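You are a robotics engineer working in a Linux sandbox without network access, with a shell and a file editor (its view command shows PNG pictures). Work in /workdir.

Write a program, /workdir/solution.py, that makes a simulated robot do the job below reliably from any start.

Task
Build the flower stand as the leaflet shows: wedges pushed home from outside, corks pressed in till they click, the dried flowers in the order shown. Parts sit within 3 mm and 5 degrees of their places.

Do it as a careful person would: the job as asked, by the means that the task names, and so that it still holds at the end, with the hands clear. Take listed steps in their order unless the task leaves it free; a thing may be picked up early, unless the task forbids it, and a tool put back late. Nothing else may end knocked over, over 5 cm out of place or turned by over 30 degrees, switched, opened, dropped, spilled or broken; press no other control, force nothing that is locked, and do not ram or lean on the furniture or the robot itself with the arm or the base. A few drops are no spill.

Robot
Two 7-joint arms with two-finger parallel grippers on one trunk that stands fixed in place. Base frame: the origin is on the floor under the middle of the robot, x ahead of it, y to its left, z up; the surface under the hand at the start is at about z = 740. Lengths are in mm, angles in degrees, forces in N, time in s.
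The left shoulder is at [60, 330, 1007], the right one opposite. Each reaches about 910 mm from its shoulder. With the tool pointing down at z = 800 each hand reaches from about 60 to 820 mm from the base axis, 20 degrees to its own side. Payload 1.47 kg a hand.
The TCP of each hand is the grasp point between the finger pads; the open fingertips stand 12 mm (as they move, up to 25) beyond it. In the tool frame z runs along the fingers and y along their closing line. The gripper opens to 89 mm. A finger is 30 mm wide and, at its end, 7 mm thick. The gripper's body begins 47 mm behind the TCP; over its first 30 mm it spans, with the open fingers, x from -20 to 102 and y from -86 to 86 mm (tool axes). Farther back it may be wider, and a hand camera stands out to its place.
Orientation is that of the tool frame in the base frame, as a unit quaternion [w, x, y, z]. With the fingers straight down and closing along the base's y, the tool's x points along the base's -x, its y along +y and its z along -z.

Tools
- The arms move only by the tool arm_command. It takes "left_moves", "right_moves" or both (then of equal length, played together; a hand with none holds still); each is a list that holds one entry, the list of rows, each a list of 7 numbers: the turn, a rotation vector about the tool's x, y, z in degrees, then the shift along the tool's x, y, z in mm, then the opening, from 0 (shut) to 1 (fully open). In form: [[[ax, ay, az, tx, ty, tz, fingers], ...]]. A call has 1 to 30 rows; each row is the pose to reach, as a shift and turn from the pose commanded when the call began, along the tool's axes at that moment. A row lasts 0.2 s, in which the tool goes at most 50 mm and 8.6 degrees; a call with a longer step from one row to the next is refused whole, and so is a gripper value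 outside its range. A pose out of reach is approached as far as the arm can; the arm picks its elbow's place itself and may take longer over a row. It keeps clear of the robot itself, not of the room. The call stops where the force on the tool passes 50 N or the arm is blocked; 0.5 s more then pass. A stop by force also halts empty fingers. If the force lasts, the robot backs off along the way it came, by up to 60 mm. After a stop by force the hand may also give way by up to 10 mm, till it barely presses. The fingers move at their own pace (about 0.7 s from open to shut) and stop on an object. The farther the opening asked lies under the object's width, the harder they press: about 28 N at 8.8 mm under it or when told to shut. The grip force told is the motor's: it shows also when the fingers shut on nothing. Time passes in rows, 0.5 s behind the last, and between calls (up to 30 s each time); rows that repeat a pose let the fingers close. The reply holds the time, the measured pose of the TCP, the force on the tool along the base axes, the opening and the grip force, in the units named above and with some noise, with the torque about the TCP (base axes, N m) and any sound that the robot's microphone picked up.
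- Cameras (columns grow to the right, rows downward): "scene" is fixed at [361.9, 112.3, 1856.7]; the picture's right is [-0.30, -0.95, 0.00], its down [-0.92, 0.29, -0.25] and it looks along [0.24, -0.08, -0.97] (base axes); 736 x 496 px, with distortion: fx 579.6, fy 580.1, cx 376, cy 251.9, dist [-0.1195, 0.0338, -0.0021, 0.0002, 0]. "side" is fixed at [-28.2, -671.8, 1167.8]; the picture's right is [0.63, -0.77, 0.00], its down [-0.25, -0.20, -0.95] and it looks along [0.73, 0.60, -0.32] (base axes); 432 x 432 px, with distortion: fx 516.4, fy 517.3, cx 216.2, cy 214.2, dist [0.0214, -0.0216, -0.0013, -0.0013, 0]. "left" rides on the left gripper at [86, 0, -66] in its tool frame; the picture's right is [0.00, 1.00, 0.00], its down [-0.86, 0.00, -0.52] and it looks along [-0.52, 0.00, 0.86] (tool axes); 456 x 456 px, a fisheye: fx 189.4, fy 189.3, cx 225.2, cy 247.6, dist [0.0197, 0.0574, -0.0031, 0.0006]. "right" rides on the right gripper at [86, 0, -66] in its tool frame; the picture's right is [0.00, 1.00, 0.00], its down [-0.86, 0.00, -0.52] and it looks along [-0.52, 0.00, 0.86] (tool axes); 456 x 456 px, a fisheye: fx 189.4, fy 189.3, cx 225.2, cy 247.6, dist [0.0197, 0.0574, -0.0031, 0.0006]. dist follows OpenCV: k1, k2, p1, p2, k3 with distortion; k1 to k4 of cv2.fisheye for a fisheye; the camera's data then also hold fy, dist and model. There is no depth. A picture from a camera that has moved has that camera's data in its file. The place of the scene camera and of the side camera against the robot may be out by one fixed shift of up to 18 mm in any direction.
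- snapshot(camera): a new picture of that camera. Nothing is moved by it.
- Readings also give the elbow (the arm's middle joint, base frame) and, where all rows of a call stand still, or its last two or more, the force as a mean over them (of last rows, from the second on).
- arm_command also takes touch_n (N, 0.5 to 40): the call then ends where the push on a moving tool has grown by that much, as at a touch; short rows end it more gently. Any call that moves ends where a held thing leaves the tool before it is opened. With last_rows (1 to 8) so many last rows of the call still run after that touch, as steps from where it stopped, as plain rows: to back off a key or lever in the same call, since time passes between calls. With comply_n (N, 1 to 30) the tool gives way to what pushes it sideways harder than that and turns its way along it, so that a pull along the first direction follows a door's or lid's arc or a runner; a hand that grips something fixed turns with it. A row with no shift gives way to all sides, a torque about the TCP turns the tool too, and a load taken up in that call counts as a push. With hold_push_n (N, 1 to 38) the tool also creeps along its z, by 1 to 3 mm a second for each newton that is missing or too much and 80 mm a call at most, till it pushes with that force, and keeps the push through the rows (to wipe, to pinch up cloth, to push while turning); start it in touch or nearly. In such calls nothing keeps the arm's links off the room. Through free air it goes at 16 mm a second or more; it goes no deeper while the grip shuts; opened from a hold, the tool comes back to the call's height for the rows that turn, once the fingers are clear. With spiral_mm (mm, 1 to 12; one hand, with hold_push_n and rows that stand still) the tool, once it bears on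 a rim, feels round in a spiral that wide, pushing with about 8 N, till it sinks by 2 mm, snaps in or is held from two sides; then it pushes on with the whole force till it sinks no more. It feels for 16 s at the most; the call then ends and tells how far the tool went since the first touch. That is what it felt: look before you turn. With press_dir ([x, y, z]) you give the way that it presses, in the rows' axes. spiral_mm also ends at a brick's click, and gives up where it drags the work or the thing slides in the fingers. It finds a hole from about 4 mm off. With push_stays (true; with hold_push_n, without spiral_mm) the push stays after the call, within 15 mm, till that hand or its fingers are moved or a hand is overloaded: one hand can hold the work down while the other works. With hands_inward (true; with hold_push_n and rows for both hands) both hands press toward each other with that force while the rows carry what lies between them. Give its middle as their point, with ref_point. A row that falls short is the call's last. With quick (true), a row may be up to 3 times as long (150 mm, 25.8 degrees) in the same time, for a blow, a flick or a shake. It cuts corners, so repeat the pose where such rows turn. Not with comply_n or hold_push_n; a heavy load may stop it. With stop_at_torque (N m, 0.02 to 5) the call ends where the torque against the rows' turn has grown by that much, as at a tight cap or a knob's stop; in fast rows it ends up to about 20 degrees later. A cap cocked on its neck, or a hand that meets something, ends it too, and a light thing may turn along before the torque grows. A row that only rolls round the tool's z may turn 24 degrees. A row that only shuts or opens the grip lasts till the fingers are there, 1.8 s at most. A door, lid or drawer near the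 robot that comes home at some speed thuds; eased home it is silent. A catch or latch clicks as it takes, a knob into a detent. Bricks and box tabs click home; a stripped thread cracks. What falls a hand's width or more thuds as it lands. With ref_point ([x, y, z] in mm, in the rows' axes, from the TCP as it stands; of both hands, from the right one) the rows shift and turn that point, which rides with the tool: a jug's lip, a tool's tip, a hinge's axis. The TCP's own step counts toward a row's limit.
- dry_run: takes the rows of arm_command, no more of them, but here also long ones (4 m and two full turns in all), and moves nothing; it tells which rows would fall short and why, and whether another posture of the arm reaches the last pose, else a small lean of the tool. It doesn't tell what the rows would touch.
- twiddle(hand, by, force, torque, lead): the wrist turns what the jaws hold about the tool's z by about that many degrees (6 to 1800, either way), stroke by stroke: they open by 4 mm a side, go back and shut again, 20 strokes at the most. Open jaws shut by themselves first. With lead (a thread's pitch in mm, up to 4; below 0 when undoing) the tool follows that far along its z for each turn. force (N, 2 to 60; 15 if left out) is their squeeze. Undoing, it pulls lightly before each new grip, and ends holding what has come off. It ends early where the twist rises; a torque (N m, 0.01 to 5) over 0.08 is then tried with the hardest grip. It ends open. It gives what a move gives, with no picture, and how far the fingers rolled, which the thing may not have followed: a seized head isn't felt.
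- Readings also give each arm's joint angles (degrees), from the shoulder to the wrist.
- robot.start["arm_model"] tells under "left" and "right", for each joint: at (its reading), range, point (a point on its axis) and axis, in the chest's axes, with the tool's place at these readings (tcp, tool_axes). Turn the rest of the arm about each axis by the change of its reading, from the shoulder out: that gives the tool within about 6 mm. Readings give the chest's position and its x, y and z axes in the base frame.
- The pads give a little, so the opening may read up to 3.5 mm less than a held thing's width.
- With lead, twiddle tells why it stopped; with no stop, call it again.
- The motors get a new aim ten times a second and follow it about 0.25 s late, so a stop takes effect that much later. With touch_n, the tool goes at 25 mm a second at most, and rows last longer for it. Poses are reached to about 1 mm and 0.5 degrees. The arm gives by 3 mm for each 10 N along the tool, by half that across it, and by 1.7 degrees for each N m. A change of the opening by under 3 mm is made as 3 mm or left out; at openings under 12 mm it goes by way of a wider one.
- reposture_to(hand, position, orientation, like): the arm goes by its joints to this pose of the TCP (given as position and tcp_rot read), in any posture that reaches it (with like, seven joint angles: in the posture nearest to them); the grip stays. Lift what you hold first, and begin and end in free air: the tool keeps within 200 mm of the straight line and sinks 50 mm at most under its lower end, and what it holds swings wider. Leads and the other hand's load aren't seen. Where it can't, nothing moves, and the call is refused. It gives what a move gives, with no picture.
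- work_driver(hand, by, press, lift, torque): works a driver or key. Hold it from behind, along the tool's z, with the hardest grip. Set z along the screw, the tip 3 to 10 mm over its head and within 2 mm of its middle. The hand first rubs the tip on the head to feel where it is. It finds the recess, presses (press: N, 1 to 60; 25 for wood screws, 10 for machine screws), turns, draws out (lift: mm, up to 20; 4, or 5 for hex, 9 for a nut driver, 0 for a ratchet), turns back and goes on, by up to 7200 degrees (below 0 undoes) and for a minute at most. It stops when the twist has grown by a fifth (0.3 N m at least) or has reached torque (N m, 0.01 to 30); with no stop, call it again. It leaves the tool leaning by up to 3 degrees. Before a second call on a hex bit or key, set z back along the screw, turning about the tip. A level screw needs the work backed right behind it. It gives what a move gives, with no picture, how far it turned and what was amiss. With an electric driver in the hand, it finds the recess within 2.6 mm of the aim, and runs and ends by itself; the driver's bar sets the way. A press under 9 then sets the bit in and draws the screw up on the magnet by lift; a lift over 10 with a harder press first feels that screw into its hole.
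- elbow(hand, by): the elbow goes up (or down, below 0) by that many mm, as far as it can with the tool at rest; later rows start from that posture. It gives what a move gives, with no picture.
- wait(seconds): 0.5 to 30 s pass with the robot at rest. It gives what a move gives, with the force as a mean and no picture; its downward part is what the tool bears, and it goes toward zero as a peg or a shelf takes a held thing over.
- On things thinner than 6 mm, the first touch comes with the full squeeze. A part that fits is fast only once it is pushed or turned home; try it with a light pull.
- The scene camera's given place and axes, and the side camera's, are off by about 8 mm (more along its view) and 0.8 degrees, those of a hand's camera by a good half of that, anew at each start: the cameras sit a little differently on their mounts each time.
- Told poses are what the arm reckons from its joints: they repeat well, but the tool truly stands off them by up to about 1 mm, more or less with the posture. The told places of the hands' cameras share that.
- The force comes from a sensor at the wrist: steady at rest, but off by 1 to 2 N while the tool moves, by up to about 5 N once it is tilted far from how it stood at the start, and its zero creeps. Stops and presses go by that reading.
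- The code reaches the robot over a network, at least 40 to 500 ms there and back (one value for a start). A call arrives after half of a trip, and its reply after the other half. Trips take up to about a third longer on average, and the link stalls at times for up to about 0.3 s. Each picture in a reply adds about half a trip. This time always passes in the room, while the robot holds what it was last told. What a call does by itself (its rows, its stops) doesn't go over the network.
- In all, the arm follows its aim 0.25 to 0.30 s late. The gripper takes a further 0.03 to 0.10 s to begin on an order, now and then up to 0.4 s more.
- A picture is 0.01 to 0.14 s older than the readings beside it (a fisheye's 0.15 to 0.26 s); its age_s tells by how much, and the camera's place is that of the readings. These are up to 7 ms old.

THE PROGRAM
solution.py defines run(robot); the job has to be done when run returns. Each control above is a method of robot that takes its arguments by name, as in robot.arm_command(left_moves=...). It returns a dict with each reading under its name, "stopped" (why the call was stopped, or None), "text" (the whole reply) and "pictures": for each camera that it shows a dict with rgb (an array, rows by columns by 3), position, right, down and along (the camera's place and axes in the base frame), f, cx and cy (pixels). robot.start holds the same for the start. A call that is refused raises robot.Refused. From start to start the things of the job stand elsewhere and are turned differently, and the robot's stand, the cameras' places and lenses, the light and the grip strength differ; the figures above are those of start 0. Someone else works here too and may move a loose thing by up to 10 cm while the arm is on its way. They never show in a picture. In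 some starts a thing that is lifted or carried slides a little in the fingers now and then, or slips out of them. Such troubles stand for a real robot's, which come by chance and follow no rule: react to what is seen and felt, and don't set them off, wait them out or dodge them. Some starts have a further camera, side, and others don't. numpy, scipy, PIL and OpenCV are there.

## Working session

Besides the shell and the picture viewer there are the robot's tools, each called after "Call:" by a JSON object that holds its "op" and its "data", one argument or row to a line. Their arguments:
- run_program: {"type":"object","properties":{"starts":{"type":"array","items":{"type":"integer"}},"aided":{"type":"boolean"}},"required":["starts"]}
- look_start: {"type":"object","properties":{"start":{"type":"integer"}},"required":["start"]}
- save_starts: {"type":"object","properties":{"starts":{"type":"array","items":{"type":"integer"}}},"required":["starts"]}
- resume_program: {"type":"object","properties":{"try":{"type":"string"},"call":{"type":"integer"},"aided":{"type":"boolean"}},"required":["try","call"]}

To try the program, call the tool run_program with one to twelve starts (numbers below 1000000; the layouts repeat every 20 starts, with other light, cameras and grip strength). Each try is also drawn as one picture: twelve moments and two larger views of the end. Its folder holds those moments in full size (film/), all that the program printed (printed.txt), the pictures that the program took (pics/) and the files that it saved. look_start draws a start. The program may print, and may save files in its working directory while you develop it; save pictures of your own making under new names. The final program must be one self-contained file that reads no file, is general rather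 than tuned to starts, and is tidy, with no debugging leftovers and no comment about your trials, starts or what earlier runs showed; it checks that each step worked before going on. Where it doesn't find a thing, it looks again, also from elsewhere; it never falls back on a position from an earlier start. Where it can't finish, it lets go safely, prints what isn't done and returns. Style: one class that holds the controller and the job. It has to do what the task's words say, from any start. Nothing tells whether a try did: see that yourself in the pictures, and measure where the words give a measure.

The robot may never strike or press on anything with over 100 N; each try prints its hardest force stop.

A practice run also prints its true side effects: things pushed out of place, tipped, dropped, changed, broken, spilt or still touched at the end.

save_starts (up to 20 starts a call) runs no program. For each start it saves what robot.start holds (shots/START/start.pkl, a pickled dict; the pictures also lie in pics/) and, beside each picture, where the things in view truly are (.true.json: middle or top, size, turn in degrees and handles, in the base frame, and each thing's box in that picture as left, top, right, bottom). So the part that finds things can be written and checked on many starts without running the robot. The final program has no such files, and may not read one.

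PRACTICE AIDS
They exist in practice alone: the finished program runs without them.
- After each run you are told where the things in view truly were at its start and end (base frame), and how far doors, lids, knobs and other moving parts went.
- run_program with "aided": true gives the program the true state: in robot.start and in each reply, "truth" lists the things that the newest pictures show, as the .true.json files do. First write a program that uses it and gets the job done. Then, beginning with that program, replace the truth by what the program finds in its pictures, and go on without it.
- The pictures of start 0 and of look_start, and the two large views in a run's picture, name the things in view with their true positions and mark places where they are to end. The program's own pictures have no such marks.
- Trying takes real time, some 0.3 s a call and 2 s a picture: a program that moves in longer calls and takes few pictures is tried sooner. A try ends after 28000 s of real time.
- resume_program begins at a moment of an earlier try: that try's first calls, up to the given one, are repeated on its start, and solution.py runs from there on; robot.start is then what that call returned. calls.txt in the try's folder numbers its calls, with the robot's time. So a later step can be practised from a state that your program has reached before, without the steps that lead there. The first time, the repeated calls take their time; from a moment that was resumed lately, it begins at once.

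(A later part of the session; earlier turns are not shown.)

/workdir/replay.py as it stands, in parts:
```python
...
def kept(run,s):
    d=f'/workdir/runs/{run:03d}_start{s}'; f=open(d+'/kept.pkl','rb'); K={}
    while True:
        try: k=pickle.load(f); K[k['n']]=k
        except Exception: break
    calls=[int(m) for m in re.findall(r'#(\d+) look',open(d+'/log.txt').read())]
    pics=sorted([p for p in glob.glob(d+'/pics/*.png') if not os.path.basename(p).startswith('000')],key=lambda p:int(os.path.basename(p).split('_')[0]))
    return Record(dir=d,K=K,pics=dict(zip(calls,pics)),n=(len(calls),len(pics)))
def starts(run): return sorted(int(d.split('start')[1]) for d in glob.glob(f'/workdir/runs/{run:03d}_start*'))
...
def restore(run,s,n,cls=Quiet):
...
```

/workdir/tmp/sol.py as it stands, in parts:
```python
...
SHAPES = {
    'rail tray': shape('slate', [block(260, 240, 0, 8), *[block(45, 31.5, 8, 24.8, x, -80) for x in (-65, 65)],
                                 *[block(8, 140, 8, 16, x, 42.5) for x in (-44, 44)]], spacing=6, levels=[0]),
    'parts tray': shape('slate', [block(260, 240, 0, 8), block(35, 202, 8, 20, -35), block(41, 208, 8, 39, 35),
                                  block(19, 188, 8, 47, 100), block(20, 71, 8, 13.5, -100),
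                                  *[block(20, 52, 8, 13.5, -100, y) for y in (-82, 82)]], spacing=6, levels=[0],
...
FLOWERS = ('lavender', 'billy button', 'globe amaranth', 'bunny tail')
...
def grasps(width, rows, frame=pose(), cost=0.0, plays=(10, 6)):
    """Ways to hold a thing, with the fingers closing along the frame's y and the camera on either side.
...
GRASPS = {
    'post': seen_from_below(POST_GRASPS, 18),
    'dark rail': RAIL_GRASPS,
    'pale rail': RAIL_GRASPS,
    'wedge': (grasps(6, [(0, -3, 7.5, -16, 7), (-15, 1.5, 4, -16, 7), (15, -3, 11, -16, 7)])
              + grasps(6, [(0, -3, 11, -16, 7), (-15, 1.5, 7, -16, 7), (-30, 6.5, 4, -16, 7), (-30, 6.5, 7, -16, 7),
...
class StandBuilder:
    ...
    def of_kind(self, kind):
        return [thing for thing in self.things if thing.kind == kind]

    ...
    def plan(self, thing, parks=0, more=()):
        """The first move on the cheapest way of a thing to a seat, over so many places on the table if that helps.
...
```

```bash
cd /workdir; cat src/10_build.py src/12_kit.py | head -230; nproc
```

```text
# ---------------------------------------------------------------- shapes

def oblong(size_x, size_y, z, x=0.0, y=0.0):
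    return np.array([[x + i * size_x / 2, y + j * size_y / 2, z]
                     for i, j in ((-1, -1), (1, -1), (1, 1), (-1, 1))])


def circle(width, z, x=0.0, y=0.0):
    angles = np.linspace(0, 2 * np.pi, 24, endpoint=False)
    return np.c_[x + width / 2 * np.cos(angles), y + width / 2 * np.sin(angles), np.full(24, z)]


def scaled(ring, factor):
    return ring.mean(0) + factor * (ring - ring.mean(0))


def skin(rings):
    """The surface through the rings: its facets, and its outer edges.

    An edge holds its start, its end, and the normals and middles of the two facets that meet there.
    """
    a = np.array(rings, float)
    b = np.roll(a, -1, 1)
    normals = unit(np.cross(b[1:] - a[:-1], a[1:] - b[:-1]))
    facets = np.stack([a[:-1], b[:-1], b[1:], a[1:]], 2)
    middles = facets.mean(2)
    around = np.stack([a[1:-1], b[1:-1], normals[:-1], normals[1:], middles[:-1], middles[1:]], 2)
    along = np.stack([a[:-1], a[1:], np.roll(normals, 1, 1), normals, np.roll(middles, 1, 1), middles], 2)
    edges = np.concatenate([around.reshape(-1, 6, 3), along.reshape(-1, 6, 3)])
    return Record(facets=facets.reshape(-1, 4, 3), edges=edges[dot(edges[:, 5] - edges[:, 4], edges[:, 2]) < -1e-3])


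def body(*rings):
    return skin([scaled(rings[0], 0.01), *rings, scaled(rings[-1], 0.01)])


def turned(*profile):
    """A round body from pairs of width and height."""
    return body(*[circle(width, z) for width, z in profile])


def hole(ring, inward=-Z):
    rim = skin([scaled(ring, 1.8), ring, ring + 10 * inward]).edges
    return Record(facets=np.zeros((0, 4, 3)), edges=rim[np.abs(rim[:, 2] @ inward) > 0.9])


def block(size_x, size_y, bottom, top, x=0.0, y=0.0, round_off=False):
    """A box or an upright cylinder: its middle, its half sizes, and whether it is round."""
    return [x, y, (bottom + top) / 2, size_x / 2, size_y / 2, (top - bottom) / 2, round_off]


def rod(width, bottom, top):
    return block(width, width, bottom, top, round_off=True)


def block_body(solid):
    x, y, z, half_x, half_y, half_z, _ = solid
    return body(*[oblong(2 * half_x, 2 * half_y, z + side * half_z, x, y) for side in (-1, 1)])


def surface(solids, spacing):
    """Points all over the faces of the blocks."""
    clouds = []
    for solid in np.array(solids, float):
        half = solid[3:6]
        ticks = [np.linspace(-1, 1, int(np.ceil(2 * size / spacing)) + 1) for size in half]
        for k in range(3):
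            face = np.stack(np.meshgrid(*ticks[:k], [-1, 1], *ticks[k + 1:]), -1).reshape(-1, 3)
            if solid[6]:
                face[:, :2] /= np.maximum(1, norm(face[:, :2]))[:, None]
            clouds.append(solid[:3] + face * half)
    return np.unique(np.concatenate(clouds), axis=0)


def edge_samples(edges, spacing):
    counts = np.maximum(1, np.round(norm(edges[:, 1] - edges[:, 0]) / spacing)).astype(int)
    shares = np.concatenate([(np.arange(count) + 0.5) / count for count in counts])[:, None]
    edges = np.repeat(edges, counts, 0)
    tangents = unit(edges[:, 1] - edges[:, 0])
    return Record(points=edges[:, 0] + shares * (edges[:, 1] - edges[:, 0]), tangents=tangents, normals=edges[:, 2:4],
                  widths=2 * norm(np.cross(edges[:, 4:] - edges[:, :1], tangents[:, None])),
                  smooth=dot(edges[:, 2], edges[:, 3]) > 0.85)


def face_samples(facets, count=240):
    """Points spread evenly over the facets, with normals as long as the area that each stands for."""
    normals = np.cross(facets[:, 2] - facets[:, 0], facets[:, 3] - facets[:, 1]) / 2
    areas, steps = np.cumsum(norm(normals)), np.arange(count) + 0.5
    chosen = np.searchsorted(areas, steps / count * areas[-1])
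    u, v = (steps * 0.7549 % 1)[:, None], (steps * 0.5698 % 1)[:, None]
    a, b, c, d = facets[chosen].transpose(1, 0, 2)
    return Record(points=(a + u * (b - a)) * (1 - v) + (d + u * (c - d)) * v,
                  normals=unit(normals[chosen]) * areas[-1] / count)


def shape(colour, solids, bodies=None, holes=(), spacing=2.0, rests=(), order=1, levels=(0, 8)):
    """A thing's model: its edges and faces to see it by, and blocks for what it hides and touches.

    The rests are the ways in which it can lie other than upright, the levels the heights over the table at which it
    may do so; order counts the turns about z after which it looks the same.
    """
    skins = [*(bodies or map(block_body, solids)), *holes]
    facets = np.concatenate([each.facets for each in skins])
    corners = np.unique(facets.reshape(-1, 3).round(2), axis=0)
    middle = (corners.min(0) + corners.max(0)) / 2
    span = norm(corners - middle).max()
    return Record(colour=colour, solids=np.array(solids, float), cloud=surface(solids, 2.0), corners=corners,
                  edges=edge_samples(np.concatenate([each.edges for each in skins]), spacing),
                  faces=face_samples(facets), middle=middle, span=span, radius=span,
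                  rests=np.array([pose(), *rests]), levels=np.array(levels),
                  symmetries=np.array([turn(Z, 360 * k / order) for k in range(order)]))


def tube_walls(eyes, rays):
    """How many walls of a test tube each ray passes; eyes and rays are in the tube's frame."""
    flat = dot(rays[..., :2], rays[..., :2]) + 1e-9
    nearest = eyes - (dot(rays[..., :2], eyes[..., :2]) / flat)[..., None] * rays
    off_axis, under_mouth = norm(nearest[..., :2]), 92.5 - nearest[..., 2]
    rise = np.sqrt(np.maximum(12.5 ** 2 - off_axis ** 2, 0) / flat) * rays[..., 2]
    off_axis = np.where(nearest[..., 2] > 12, off_axis, norm(np.cross(eyes - 12 * Z, rays)))
    return np.clip(13 - off_axis, 0, 1) * (np.clip(under_mouth - rise, 0, 1) + np.clip(under_mouth + rise, 0, 1))


def first_hit(solids, origin, rays, margin):
    """How far each ray goes before it meets one of the blocks, grown by margin."""
    result = np.full(len(rays), np.inf)
    steps = 1 / np.where(np.abs(rays.T) < 1e-6, 1e-6, rays.T)
    for solid in solids:
        start, half = origin - solid[:3], np.maximum(solid[3:6] + margin, 0.1)
        middle, span = -start[:, None] * steps, half[:, None] * np.abs(steps)
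        enter, leave = (middle - span).max(0), (middle + span).min(0)
        if solid[6]:
            flat = rays[:, 0] ** 2 + rays[:, 1] ** 2 + 1e-12
            nearest = -rays[:, :2] @ start[:2] / flat
            chord = np.sqrt(np.maximum(nearest ** 2 + (half[0] ** 2 - start[:2] @ start[:2]) / flat, 0))
            enter, leave = np.maximum(enter, nearest - chord), np.minimum(leave, nearest + chord)
        result = np.where((0 < enter) & (enter < leave) & (enter < result), enter, result)
    return result


# ---------------------------------------------------------------- the kit

TABLE, EDGE_TO_LEAFLET = 740.0, 450.0
POST_X, ROW_Y, TUBE_X = 104.0, 18.0, (-66.0, -22.0, 22.0, 66.0)
TRAY_Y = (-84.0, -28.0, 28.0, 84.0)
ON_FACE = [turn(X, 90), turn(X, -90)]


def rail_shape(colour, slot_width):
    holes = [hole(oblong(16.8, slot_width, 10, x)) for x in (-POST_X, POST_X)]
    holes += [hole(circle(25.4, 10, x)) for x in TUBE_X]
    return shape(colour, [block(244, 48, 0, 10)], holes=holes, spacing=4, order=2, levels=(0, 16))


def post_shape():
    profile = [(27, 0), (30, 1.5), (30, 16), (42, 16), (42, 36), (30, 36), (30, 71.5), (25, 74), (20, 74),
               (20, 105), (14, 108)]
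    slot = np.array([[8, -3.4, 84], [8, 3.4, 84], [8, 3.4, 94.7], [8, -3.4, 94.7]])
    solids = [block(16, 30, 0, 72), block(16, 42, 16, 36), block(16, 20, 72, 106), block(16, 14, 106, 108)]
    return shape('oak', solids, [body(*[oblong(16, *ring) for ring in profile])],
                 [hole(slot, -X), hole(carry(turn(Z, 180), slot), X)], 2.5, [turn(Y, 90), turn(X, 90)], 2)


def wedge_shape():
    rings = [oblong(top, 6, x, -top / 2) for top, x in ((7, -24), (10, 0), (20, 0), (20, 14))]
    solids = [block(14, 6, 0, 20, x=7), block(24, 6, 0, 7, x=-12), block(12, 6, 7, 8.5, x=-6)]
    return shape('walnut', solids, [body(*[carry(turn(Y, 90), ring) for ring in rings])], spacing=1.5,
                 rests=[*ON_FACE, turn(Y, 18), turn(Y, -18), turn(X, 180) @ turn(Y, -28)],
                 levels=(0, 8, 90))


def stem_shape(colour, length, width, head):
    """A dried flower of that length, with a head of that width and height."""
    angles = np.radians(np.linspace(-80, 80, 9))
    bloom = turned(*zip(width * np.cos(angles), length - head / 2 + head / 2 * np.sin(angles)))
    stalk = turned((3, 0), (3, length - head))
    stalk.facets = stalk.facets[:0]
    solids = [rod(3, 0, length - head), rod(0.55 * width, length - head + 1, length - 1),
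              rod(0.9 * width, length - 0.7 * head, length - 0.3 * head)]
    lying = turn(Y, np.degrees(np.arccos((width - 3) / (2 * length - head))))
    model = shape(colour, solids, [bloom, stalk], spacing=4, rests=[lying], order=24)
    model.corners = np.r_[model.corners, circle(3, 0)]
    model.neck, model.radius = length - head, length
    return model


SHAPES = {
    'rail tray': shape('slate', [block(260, 240, 0, 8), *[block(45, 31.5, 8, 24.8, x, -80) for x in (-65, 65)],
                                 *[block(8, 140, 8, 16, x, 42.5) for x in (-44, 44)]], spacing=6, levels=[0]),
    'parts tray': shape('slate', [block(260, 240, 0, 8), block(35, 202, 8, 20, -35), block(41, 208, 8, 39, 35),
                                  block(19, 188, 8, 47, 100), block(20, 71, 8, 13.5, -100),
                                  *[block(20, 52, 8, 13.5, -100, y) for y in (-82, 82)]], spacing=6, levels=[0],
                        holes=[hole(circle(width, z, x, y))
                               for width, z, x in ((19.5, 20, -35), (25.8, 39, 35)) for y in TRAY_Y]),
    'plinth': shape('oak', [block(244, 100, 0, 22)], spacing=4, levels=[0],
                    holes=[*[hole(oblong(16.3, 30.3, 22, x, ROW_Y)) for x in (-POST_X, POST_X)],
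                           hole(oblong(57.6, 5, 22, 0, -38))]),
    'dark rail': rail_shape('walnut', 30.6),
    'pale rail': rail_shape('oak', 20.4),
    'post': post_shape(),
    'wedge': wedge_shape(),
    'tube': shape('glass', [rod(25, 7, 92), rod(18, 1, 7)], spacing=3, rests=[turn(Y, 90), turn(Y, 72)], order=24,
                  bodies=[turned((9, 0), (15.5, 1.2), (20.5, 3.8), (23.8, 7.3), (25, 11.5), (25, 92))]),
    'cork': shape('oak', [rod(28, 0, 11), rod(19, -10, 0)], [turned((17, -10), (21, -6), (21, 0), (28, 0), (28, 11))],
                  [hole(circle(12.3, 11))], 3, [turn(Y, tilt) for tilt in (62, 90, 180)], 24, (0, 8, 10)),
    'lavender': stem_shape('purple', 164, 14.5, 44),
    'billy button': stem_shape('yellow', 143, 23.5, 24),
    'globe amaranth': stem_shape('crimson', 144, 20.5, 25),
    'bunny tail': stem_shape('cream', 156, 19.5, 36),
    'sign': shape('slate', [block(56, 4, 0, 30)], rests=ON_FACE[:1], order=2, levels=(0, 8, 16)),
}
FLAT_THINGS = ('rail tray', 'parts tray', 'plinth')
LARGE_THINGS = ('plinth', 'pale rail', 'dark rail', 'rail tray', 'parts tray')
FLOWERS = ('lavender', 'billy button', 'globe amaranth', 'bunny tail')
KIT = (*LARGE_THINGS, 'post', 'post', *FLOWERS, *['tube'] * 4, *['cork'] * 4, 'wedge', 'wedge', 'sign')

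# Poses that are easily taken for each other, and where things lie against others in the kit as it is laid out.
LOOK_ALIKES = {'plinth': [turn(Z, 180)], 'rail': [shift(-44), shift(44)], 'tray': [turn(Z, 90 * k) for k in (1, 2, 3)]}
LAID_OUT = {'dark rail': ('pale rail', [turn(Z, angle) @ shift(0, 85) for angle in (0, 180)]),
            'rail tray': ('dark rail', [turn(Z, angle) @ shift(0, -85, -16) for angle in (0, 180)]),
            'sign': ('parts tray', [shift(-100, 0, 8) @ turn(Z, -90)]),
            **{flower: ('parts tray', [shift(100, y, 8) for y in TRAY_Y]) for flower in FLOWERS}}
2
```

```bash
cd /workdir; cat > tmp/t50.py <<'E'
from replay import *
import sys
runs=[int(x) for x in sys.argv[1:]]
full={f:list(GRASPS[f]) for f in FLOWERS}
for run in runs:
  for s in starts(run):
    R=kept(run,s); last={}
    for n,k in R.K.items():
        if k['load'] : continue
        seated=[o['kind'] for o in k['things'] if o['seat'] is not None]
        if seated.count('cork')<4: continue
        nxt=[f for f in FLOWERS if f not in seated]
        if nxt and nxt[0] not in last: last[nxt[0]]=n
    out=[]
    for f,n in last.items():
        b,v,k=restore(run,s,n)
        t=b.of_kind(f)[0]
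        if t.pose is None: continue
        for o in b.things:
            if o.seat is not None: o.home=True
        cs=[]
        for lean in (90,84,80,75):
            neck=SHAPES[f].neck
            row={90:(90, -10, neck - 2.5, -16, 136.5 - neck),84:(84,-9.6,neck-3.5,-16,137-neck),80:(80,-9.3,neck-4.2,-16,137.5-neck),75:(75, -9, neck - 5, -16, 138 - neck)}[lean]
            GRASPS[f][:]=grasps(3,[row],plays=[13])
            m=b.plan(t,0); cs.append('%5.1f%s'%(m.cost,m.hand[0]))
        GRASPS[f][:]=full[f]
        out.append(f[:4]+' '+' '.join(cs))
    print(run,s,s%20,' | '.join(out),flush=True)
E
(./py tmp/t50.py 16 > tmp/a.txt 2>&1 &  sleep 2; ./py tmp/t50.py 20 > tmp/b.txt 2>&1; wait); cat tmp/a.txt tmp/b.txt
```

```text
16 141 1 lave  11.0l   9.3l   8.5l   7.7l | bill  11.1l   9.0l   8.3l   7.8r | glob  50.6r   8.3r   7.5r   7.0r | bunn   6.0r   4.8r   4.5r   4.1r
16 143 3 lave   infl  19.9r  17.3r  15.1r | bill   infl  47.6r  42.8r  30.2r | glob   infl   8.1r   6.1r   3.5r | bunn   5.6r   4.1r   3.7r   3.3r
16 145 5 lave   8.8r   7.7r   6.8r   6.4r | bill   infl   infl   infl   infl | glob   infl   7.8r   6.9r   6.0r | bunn   infl   infl   infl   infl
16 148 8 lave   9.4l   8.2l   7.6l   7.0l | bill  13.6l   7.2l   6.8l   6.3l | glob  29.1r  11.5r  10.7r   6.7r | bunn   6.6r   4.7r   4.4r   4.1r
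16 149 9 lave   4.6l   4.1l   4.2l   4.3r | bill   7.7l   6.4l   6.0l   5.5l | glob   infl   infl   infl   infl | bunn   infl   infl   infl   infl
16 150 10 lave  19.0r  16.5r  14.8r  12.4r | bill  10.0l   7.7l   7.3l   6.8l | glob  38.2r   9.9r   8.3r   7.7r | bunn   6.9r   4.6r   4.3r   3.6r
16 151 11 lave   infl   infl   infl   infl | bill   9.4l   6.9l   7.1l   6.7l | glob   infl   8.7r   7.5r   7.1r | bunn   6.8r   4.6r   4.2r   3.7r
16 152 12 lave  22.7r  20.5r  19.2r  22.6r | bill   infl  45.4r  36.1r  31.6r | glob   infl   6.5r   4.9r   4.5r | bunn   5.9r   5.0r   4.7r   4.3r
16 153 13 lave  24.7r  26.5r  24.8r  22.2r | bill   infl  10.3r   7.2r   6.9r | glob   infl   4.6r   4.3r   3.6r | bunn   5.7r   4.3r   3.9r   3.5r
16 154 14 lave  18.4r   7.9l   7.4l   6.8l | bill  11.1l   9.1l   8.5l   8.0r | glob  31.8r   9.3r   7.7r   7.1r | bunn   8.1r   4.8r   4.4r   4.0r
16 157 17 
16 160 0 lave  56.8r  26.1r  24.2r  21.4r | bill  12.1l   8.4l   7.8l   7.3l | glob   infl  12.0r   9.7r   6.2r | bunn   5.9r   4.1r   3.7r   3.3r
20 162 2 lave  29.2r  26.2r  24.3r  21.5r | bill  80.0r  39.4r  28.8r   9.6r | glob   infl   5.3r   4.5r   4.1r | bunn   5.9r   4.7r   4.4r   4.0r
20 164 4 lave   8.7l   7.4l   7.0l   6.5l | bill   6.9l   5.2l   4.7l   4.3l | glob   infl   5.3l   4.9l   4.3l | bunn   5.7l   4.7l   4.3l   3.8l
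20 165 5 lave   9.1r   8.2r   7.8r   7.1r | bill   infl   3.6l   3.3l   3.9l | glob  63.5r   7.5r   6.8r   5.8r | bunn   infl   infl   infl   infl
20 166 6 lave   infl   infl   infl   infl | bill   9.9l   7.9l   7.4l   6.9l | glob   infl   infl   infl   infl | bunn   infl   infl   infl   infl
20 167 7 lave   8.5l   7.5l   7.1l   6.5l | bill   6.7l   5.3l   5.0l   4.6l | glob   7.1l   5.1l   4.7l   4.2l | bunn   5.5l   4.5l   4.1l   3.7l
20 169 9 
20 172 12 lave   infl  23.1r  21.4r  18.5r | bill   infl  52.3r  41.9r  30.6r | glob   infl   9.9r   5.4r   4.3r | bunn   5.6r   4.1r   3.7r   3.3r
20 175 15 lave   7.9l   6.9l   5.1l   4.7l | bill  41.2r   6.1l   5.0l   4.6l
20 176 16 lave  25.4r  22.8r  21.2r  19.0r | bill  12.0l   7.8l   7.2l   6.7l | glob  23.6r   9.5r   7.9r   6.3r | bunn   6.9r   4.2r   3.9r   3.6r
20 177 17 lave  22.5r  20.8r  21.5r  19.6r | bill   9.8l   7.5l   7.1l   6.6l | glob   infl   8.1r   7.1r   6.2r | bunn   5.9r   4.6r   4.2r   3.8r
20 178 18 lave  57.4r  26.8r  24.9r  21.8r | bill   9.3l   7.5l   7.0l   6.6l | glob  64.0r   7.4r   6.7r   5.8r | bunn   7.3r   6.1r   5.7r   5.3r
20 179 19 lave   9.5l   8.6l   7.8l   7.3l | bill   9.8l   5.6l   5.2l   4.9l | glob   infl   9.4r   7.3r   6.9r | bunn   8.8l   5.4r   5.0r   4.5r
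```

```bash
cd /workdir; for d in runs/016_start141 runs/016_start160 runs/017_start157 runs/019_start157 runs/020_start162 runs/020_start179 runs/021_start200 runs/021_start201 runs/021_start211; do echo $d $(stat -c '%y' $d | cut -c1-19) $(wc -l < $d/calls.txt) $(ls $d/pics | wc -l) $(ls $d); done; head -5 runs/019_start157/log.txt | cut -c1-200; tail -5 runs/019_start157/log.txt | cut -c1-200; cat src/80_dbg.py src/91_dbgrun.py; tail -5 runs/020_start162/printed.txt | cut -c1-300
```

```text
runs/016_start141 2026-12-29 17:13:36 597 292 calls.txt film film.png kept.pkl log.txt pics printed.txt solution.py
runs/016_start160 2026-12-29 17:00:22 493 256 calls.txt film film.png kept.pkl log.txt pics printed.txt solution.py
runs/017_start157 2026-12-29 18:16:44 197 4 calls.txt film film.png pics printed.txt solution.py
runs/019_start157 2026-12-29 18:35:48 297 48 calls.txt film film.png kept.pkl log.txt pics printed.txt solution.py
runs/020_start162 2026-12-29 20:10:07 406 204 calls.txt film film.png kept.pkl log.txt pics printed.txt solution.py
runs/020_start179 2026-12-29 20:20:29 476 234 calls.txt film film.png kept.pkl log.txt pics printed.txt solution.py
runs/021_start200 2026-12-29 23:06:15 553 268 calls.txt film film.png pics printed.txt solution.py
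runs/021_start201 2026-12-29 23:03:07 562 270 calls.txt film film.png pics printed.txt solution.py
runs/021_start211 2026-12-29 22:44:05 465 226 calls.txt film film.png pics printed.txt solution.py
 439.6    #1 r rows1 [ 576.  -209.8  772.8] lean 0 J [ 21  28  -9 114   7  38   8] F [0.3, -1.6, 2.1] T [-0.05, -0.02, 0.0] w 34.8  
 441.9    #2 r rows7 [ 575.6 -210.2  831.6] lean 0 J [ 22  21  -9 113   5  46  10] F [0.2, -0.3, -0.1] T [0.04, 0.04, 0.0] w 48.0  
 447.0    #3 r rows18 [ 577.2 -223.3  832.1] lean 25 J [ 17  24 -15 110  38  56  58] F [0.0, -0.6, -0.4] T [0.1, -0.01, 0.01] w 88.8  
 447.0    #4 look right
 452.9    #5 r rows24 [ 560.  -221.1  830.8] lean 0 J [ 16  18  -4 118   2  44 -29] F [0.2, -0.2, -0.2] T [0.02, 0.03, 0.0] w 88.8  
 705.4 sight 0.70 0.68 0.39 0.41  moved 0.2 plin 0.74/117 pale 0.80/188 dark 0.59/37 post 0.51/40 post 0.43/33 wedg 0.49/43 wedg 0.20/20
 705.4   sight plinth (573.3 79.2 751.1) y-56 t0L ERR[0.3 -0.8 0.1 y1 t0] | wedge (528.2 179.5 840.6) y124 t0L ERR[0.2 0.5 0.6 y-0 t0]
 705.4 check wedg 0.49/-0.09
 705.4 SETBACK debug time limit
 711.5    #105 r rows23 [ 258.3 -457.5 1082.6] lean 0 J [  0 -52 -18 136 -14  94  22] F [-0.2, 0.6, -0.1] T [-0.08, 0.02, 0.0] w 58.0  

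    def log(self, *words):
        if not hasattr(self, 'file'):
            self.file = open('log.txt', 'w')
        print('%6.1f' % self.state['time'], *words, file=self.file, flush=True)

    def after_call(self, control, arguments):
        s = self.state
        self.calls = getattr(self, 'calls', 0) + 1
        hand = arguments.get('hand') or [k for k in arguments if k.endswith('_moves')][0][:-6]
        rows = arguments.get(hand + '_moves', [[]])[0]
        extra = {k: v for k, v in arguments.items() if k in ('touch_n', 'hold_push_n', 'spiral_mm')}
        tool = self.tool(hand)
        self.log('   #%d' % self.calls, hand[0], 'rows%d' % len(rows) if rows else 'repost', *['%s=%s' % kv for kv in extra.items()], np.round(tool[:3, 3], 1), 'lean %.0f' % np.degrees(np.arccos(np.clip(-tool[2, 2], -1, 1))), 'J', np.round(self.joints(hand)).astype(int), 'F', s[hand + '_wrist_force'], 'T', s.get(hand + '_wrist_torque'), 'w', self.width(hand), (s['stopped'] or '')[:110], s.get('heard') or '')

    def look(self, hand):
        reply = self.robot.snapshot(camera=hand)
        self.calls = getattr(self, 'calls', 0) + 1
        view = self.take_view(hand, reply['pictures'][hand])
        view.call, view.width = self.calls, self.width(hand)
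        tr = reply.get('truth') or []
        tr = tr['things'] if isinstance(tr, dict) and 'things' in tr else tr
        if isinstance(tr, dict):
            tr = [t for v in tr.values() for t in (v['things'] if isinstance(v, dict) else v)]
        view.truth = tr
        self.log('   #%d' % self.calls, 'look', hand)
        return view

    def keep(self, tag, views, **more):
        import pickle
        if not hasattr(self, 'kept'):
            self.kept, self.count = open('kept.pkl', 'wb'), 0
        self.count += 1
        self.truth = [t for view in views for t in getattr(view, 'truth', [])]
        strip = lambda t: {k: v for k, v in vars(t).items() if k != 'shape'}
        index = lambda thing: [thing is t for t in self.things].index(True)
        if 'thing' in more:
            more['thing'] = index(more['thing'])
        pickle.dump(dict(tag=tag, n=self.count, more=more, things=[strip(t) for t in self.things], edge=self.edge, breadth=self.breadth, mounts=self.mounts, whites=self.whites,
                         state={k: v for k, v in self.state.items() if k not in ('pictures', 'truth')}, openings=self.openings,
                         load=self.load and dict(thing=index(self.load.thing), hand=self.load.hand, taken=self.load.taken, grasp=vars(self.load.grasp), handicap=self.load.handicap, missed=self.load.missed),
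                         views=[dict(hand=v.hand, call=getattr(v, 'call', 0), tool=v.gripper.pose, width=getattr(v, 'width', 89), truth=getattr(v, 'truth', []),
                                     lens={k: x for k, x in v.lens.items() if k != 'rgb'}) for v in views]), self.kept)
        self.kept.flush()
        self.log('  keep', self.count, tag)

    def report(self, tag, things):
        names = {'plinth': 'stand plinth', 'post': 'stepped post', 'tube': 'glass tube', 'sign': 'slate sign', **{f: f + ' stem' for f in FLOWERS}}
        words = []
        for thing in things:
            if thing.pose is None:
                words.append(thing.kind + ' LOST')
                continue
            corners = thing.shape.corners
            centre, tilt = carry(thing.pose, (corners.min(0) + corners.max(0)) / 2), np.degrees(np.arccos(np.clip(thing.pose[2, 2], -1, 1)))
            word = '%s (%.1f %.1f %.1f) y%.0f t%.0f%s' % (thing.kind, *centre, heading(thing.pose[:, 0]), tilt, 'L' if thing.level else '')
            true = [t for t in self.truth if t['name'] == names.get(thing.kind, thing.kind)]
            if true:
                t = min(true, key=lambda t: norm(centre - t['centre']))
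                n = 360 / len(thing.shape.symmetries)
                word += ' ERR[%.1f %.1f %.1f y%.0f t%.0f]' % (*(centre - t['centre']), (heading(thing.pose[:, 0]) - t['yaw'] + n / 2) % n - n / 2 if n > 20 and tilt < 45 else 0, tilt - t['tilt'])
            words.append(word)
        self.log(' ', tag, ' | '.join(words))


LIMIT = 1900


def run(robot):
    import traceback, time
    builder = StandBuilder(robot)
    step = builder.next_step
    def limited():
        if builder.state['time'] > LIMIT or builder.setbacks > 10:
            builder.setbacks = np.inf
            raise RuntimeError('debug time limit')
        return step()
    builder.next_step = limited
    try:
        builder.build()
    except Exception:
        builder.log(traceback.format_exc())
        print('CRASH', traceback.format_exc()[-300:])
    builder.log('END cpu %.0f' % time.process_time())
    print('t', builder.state['time'], 'setbacks', open('log.txt').read().count('SETBACK'))
The flower stand is built.
t 865.5 setbacks 0
```

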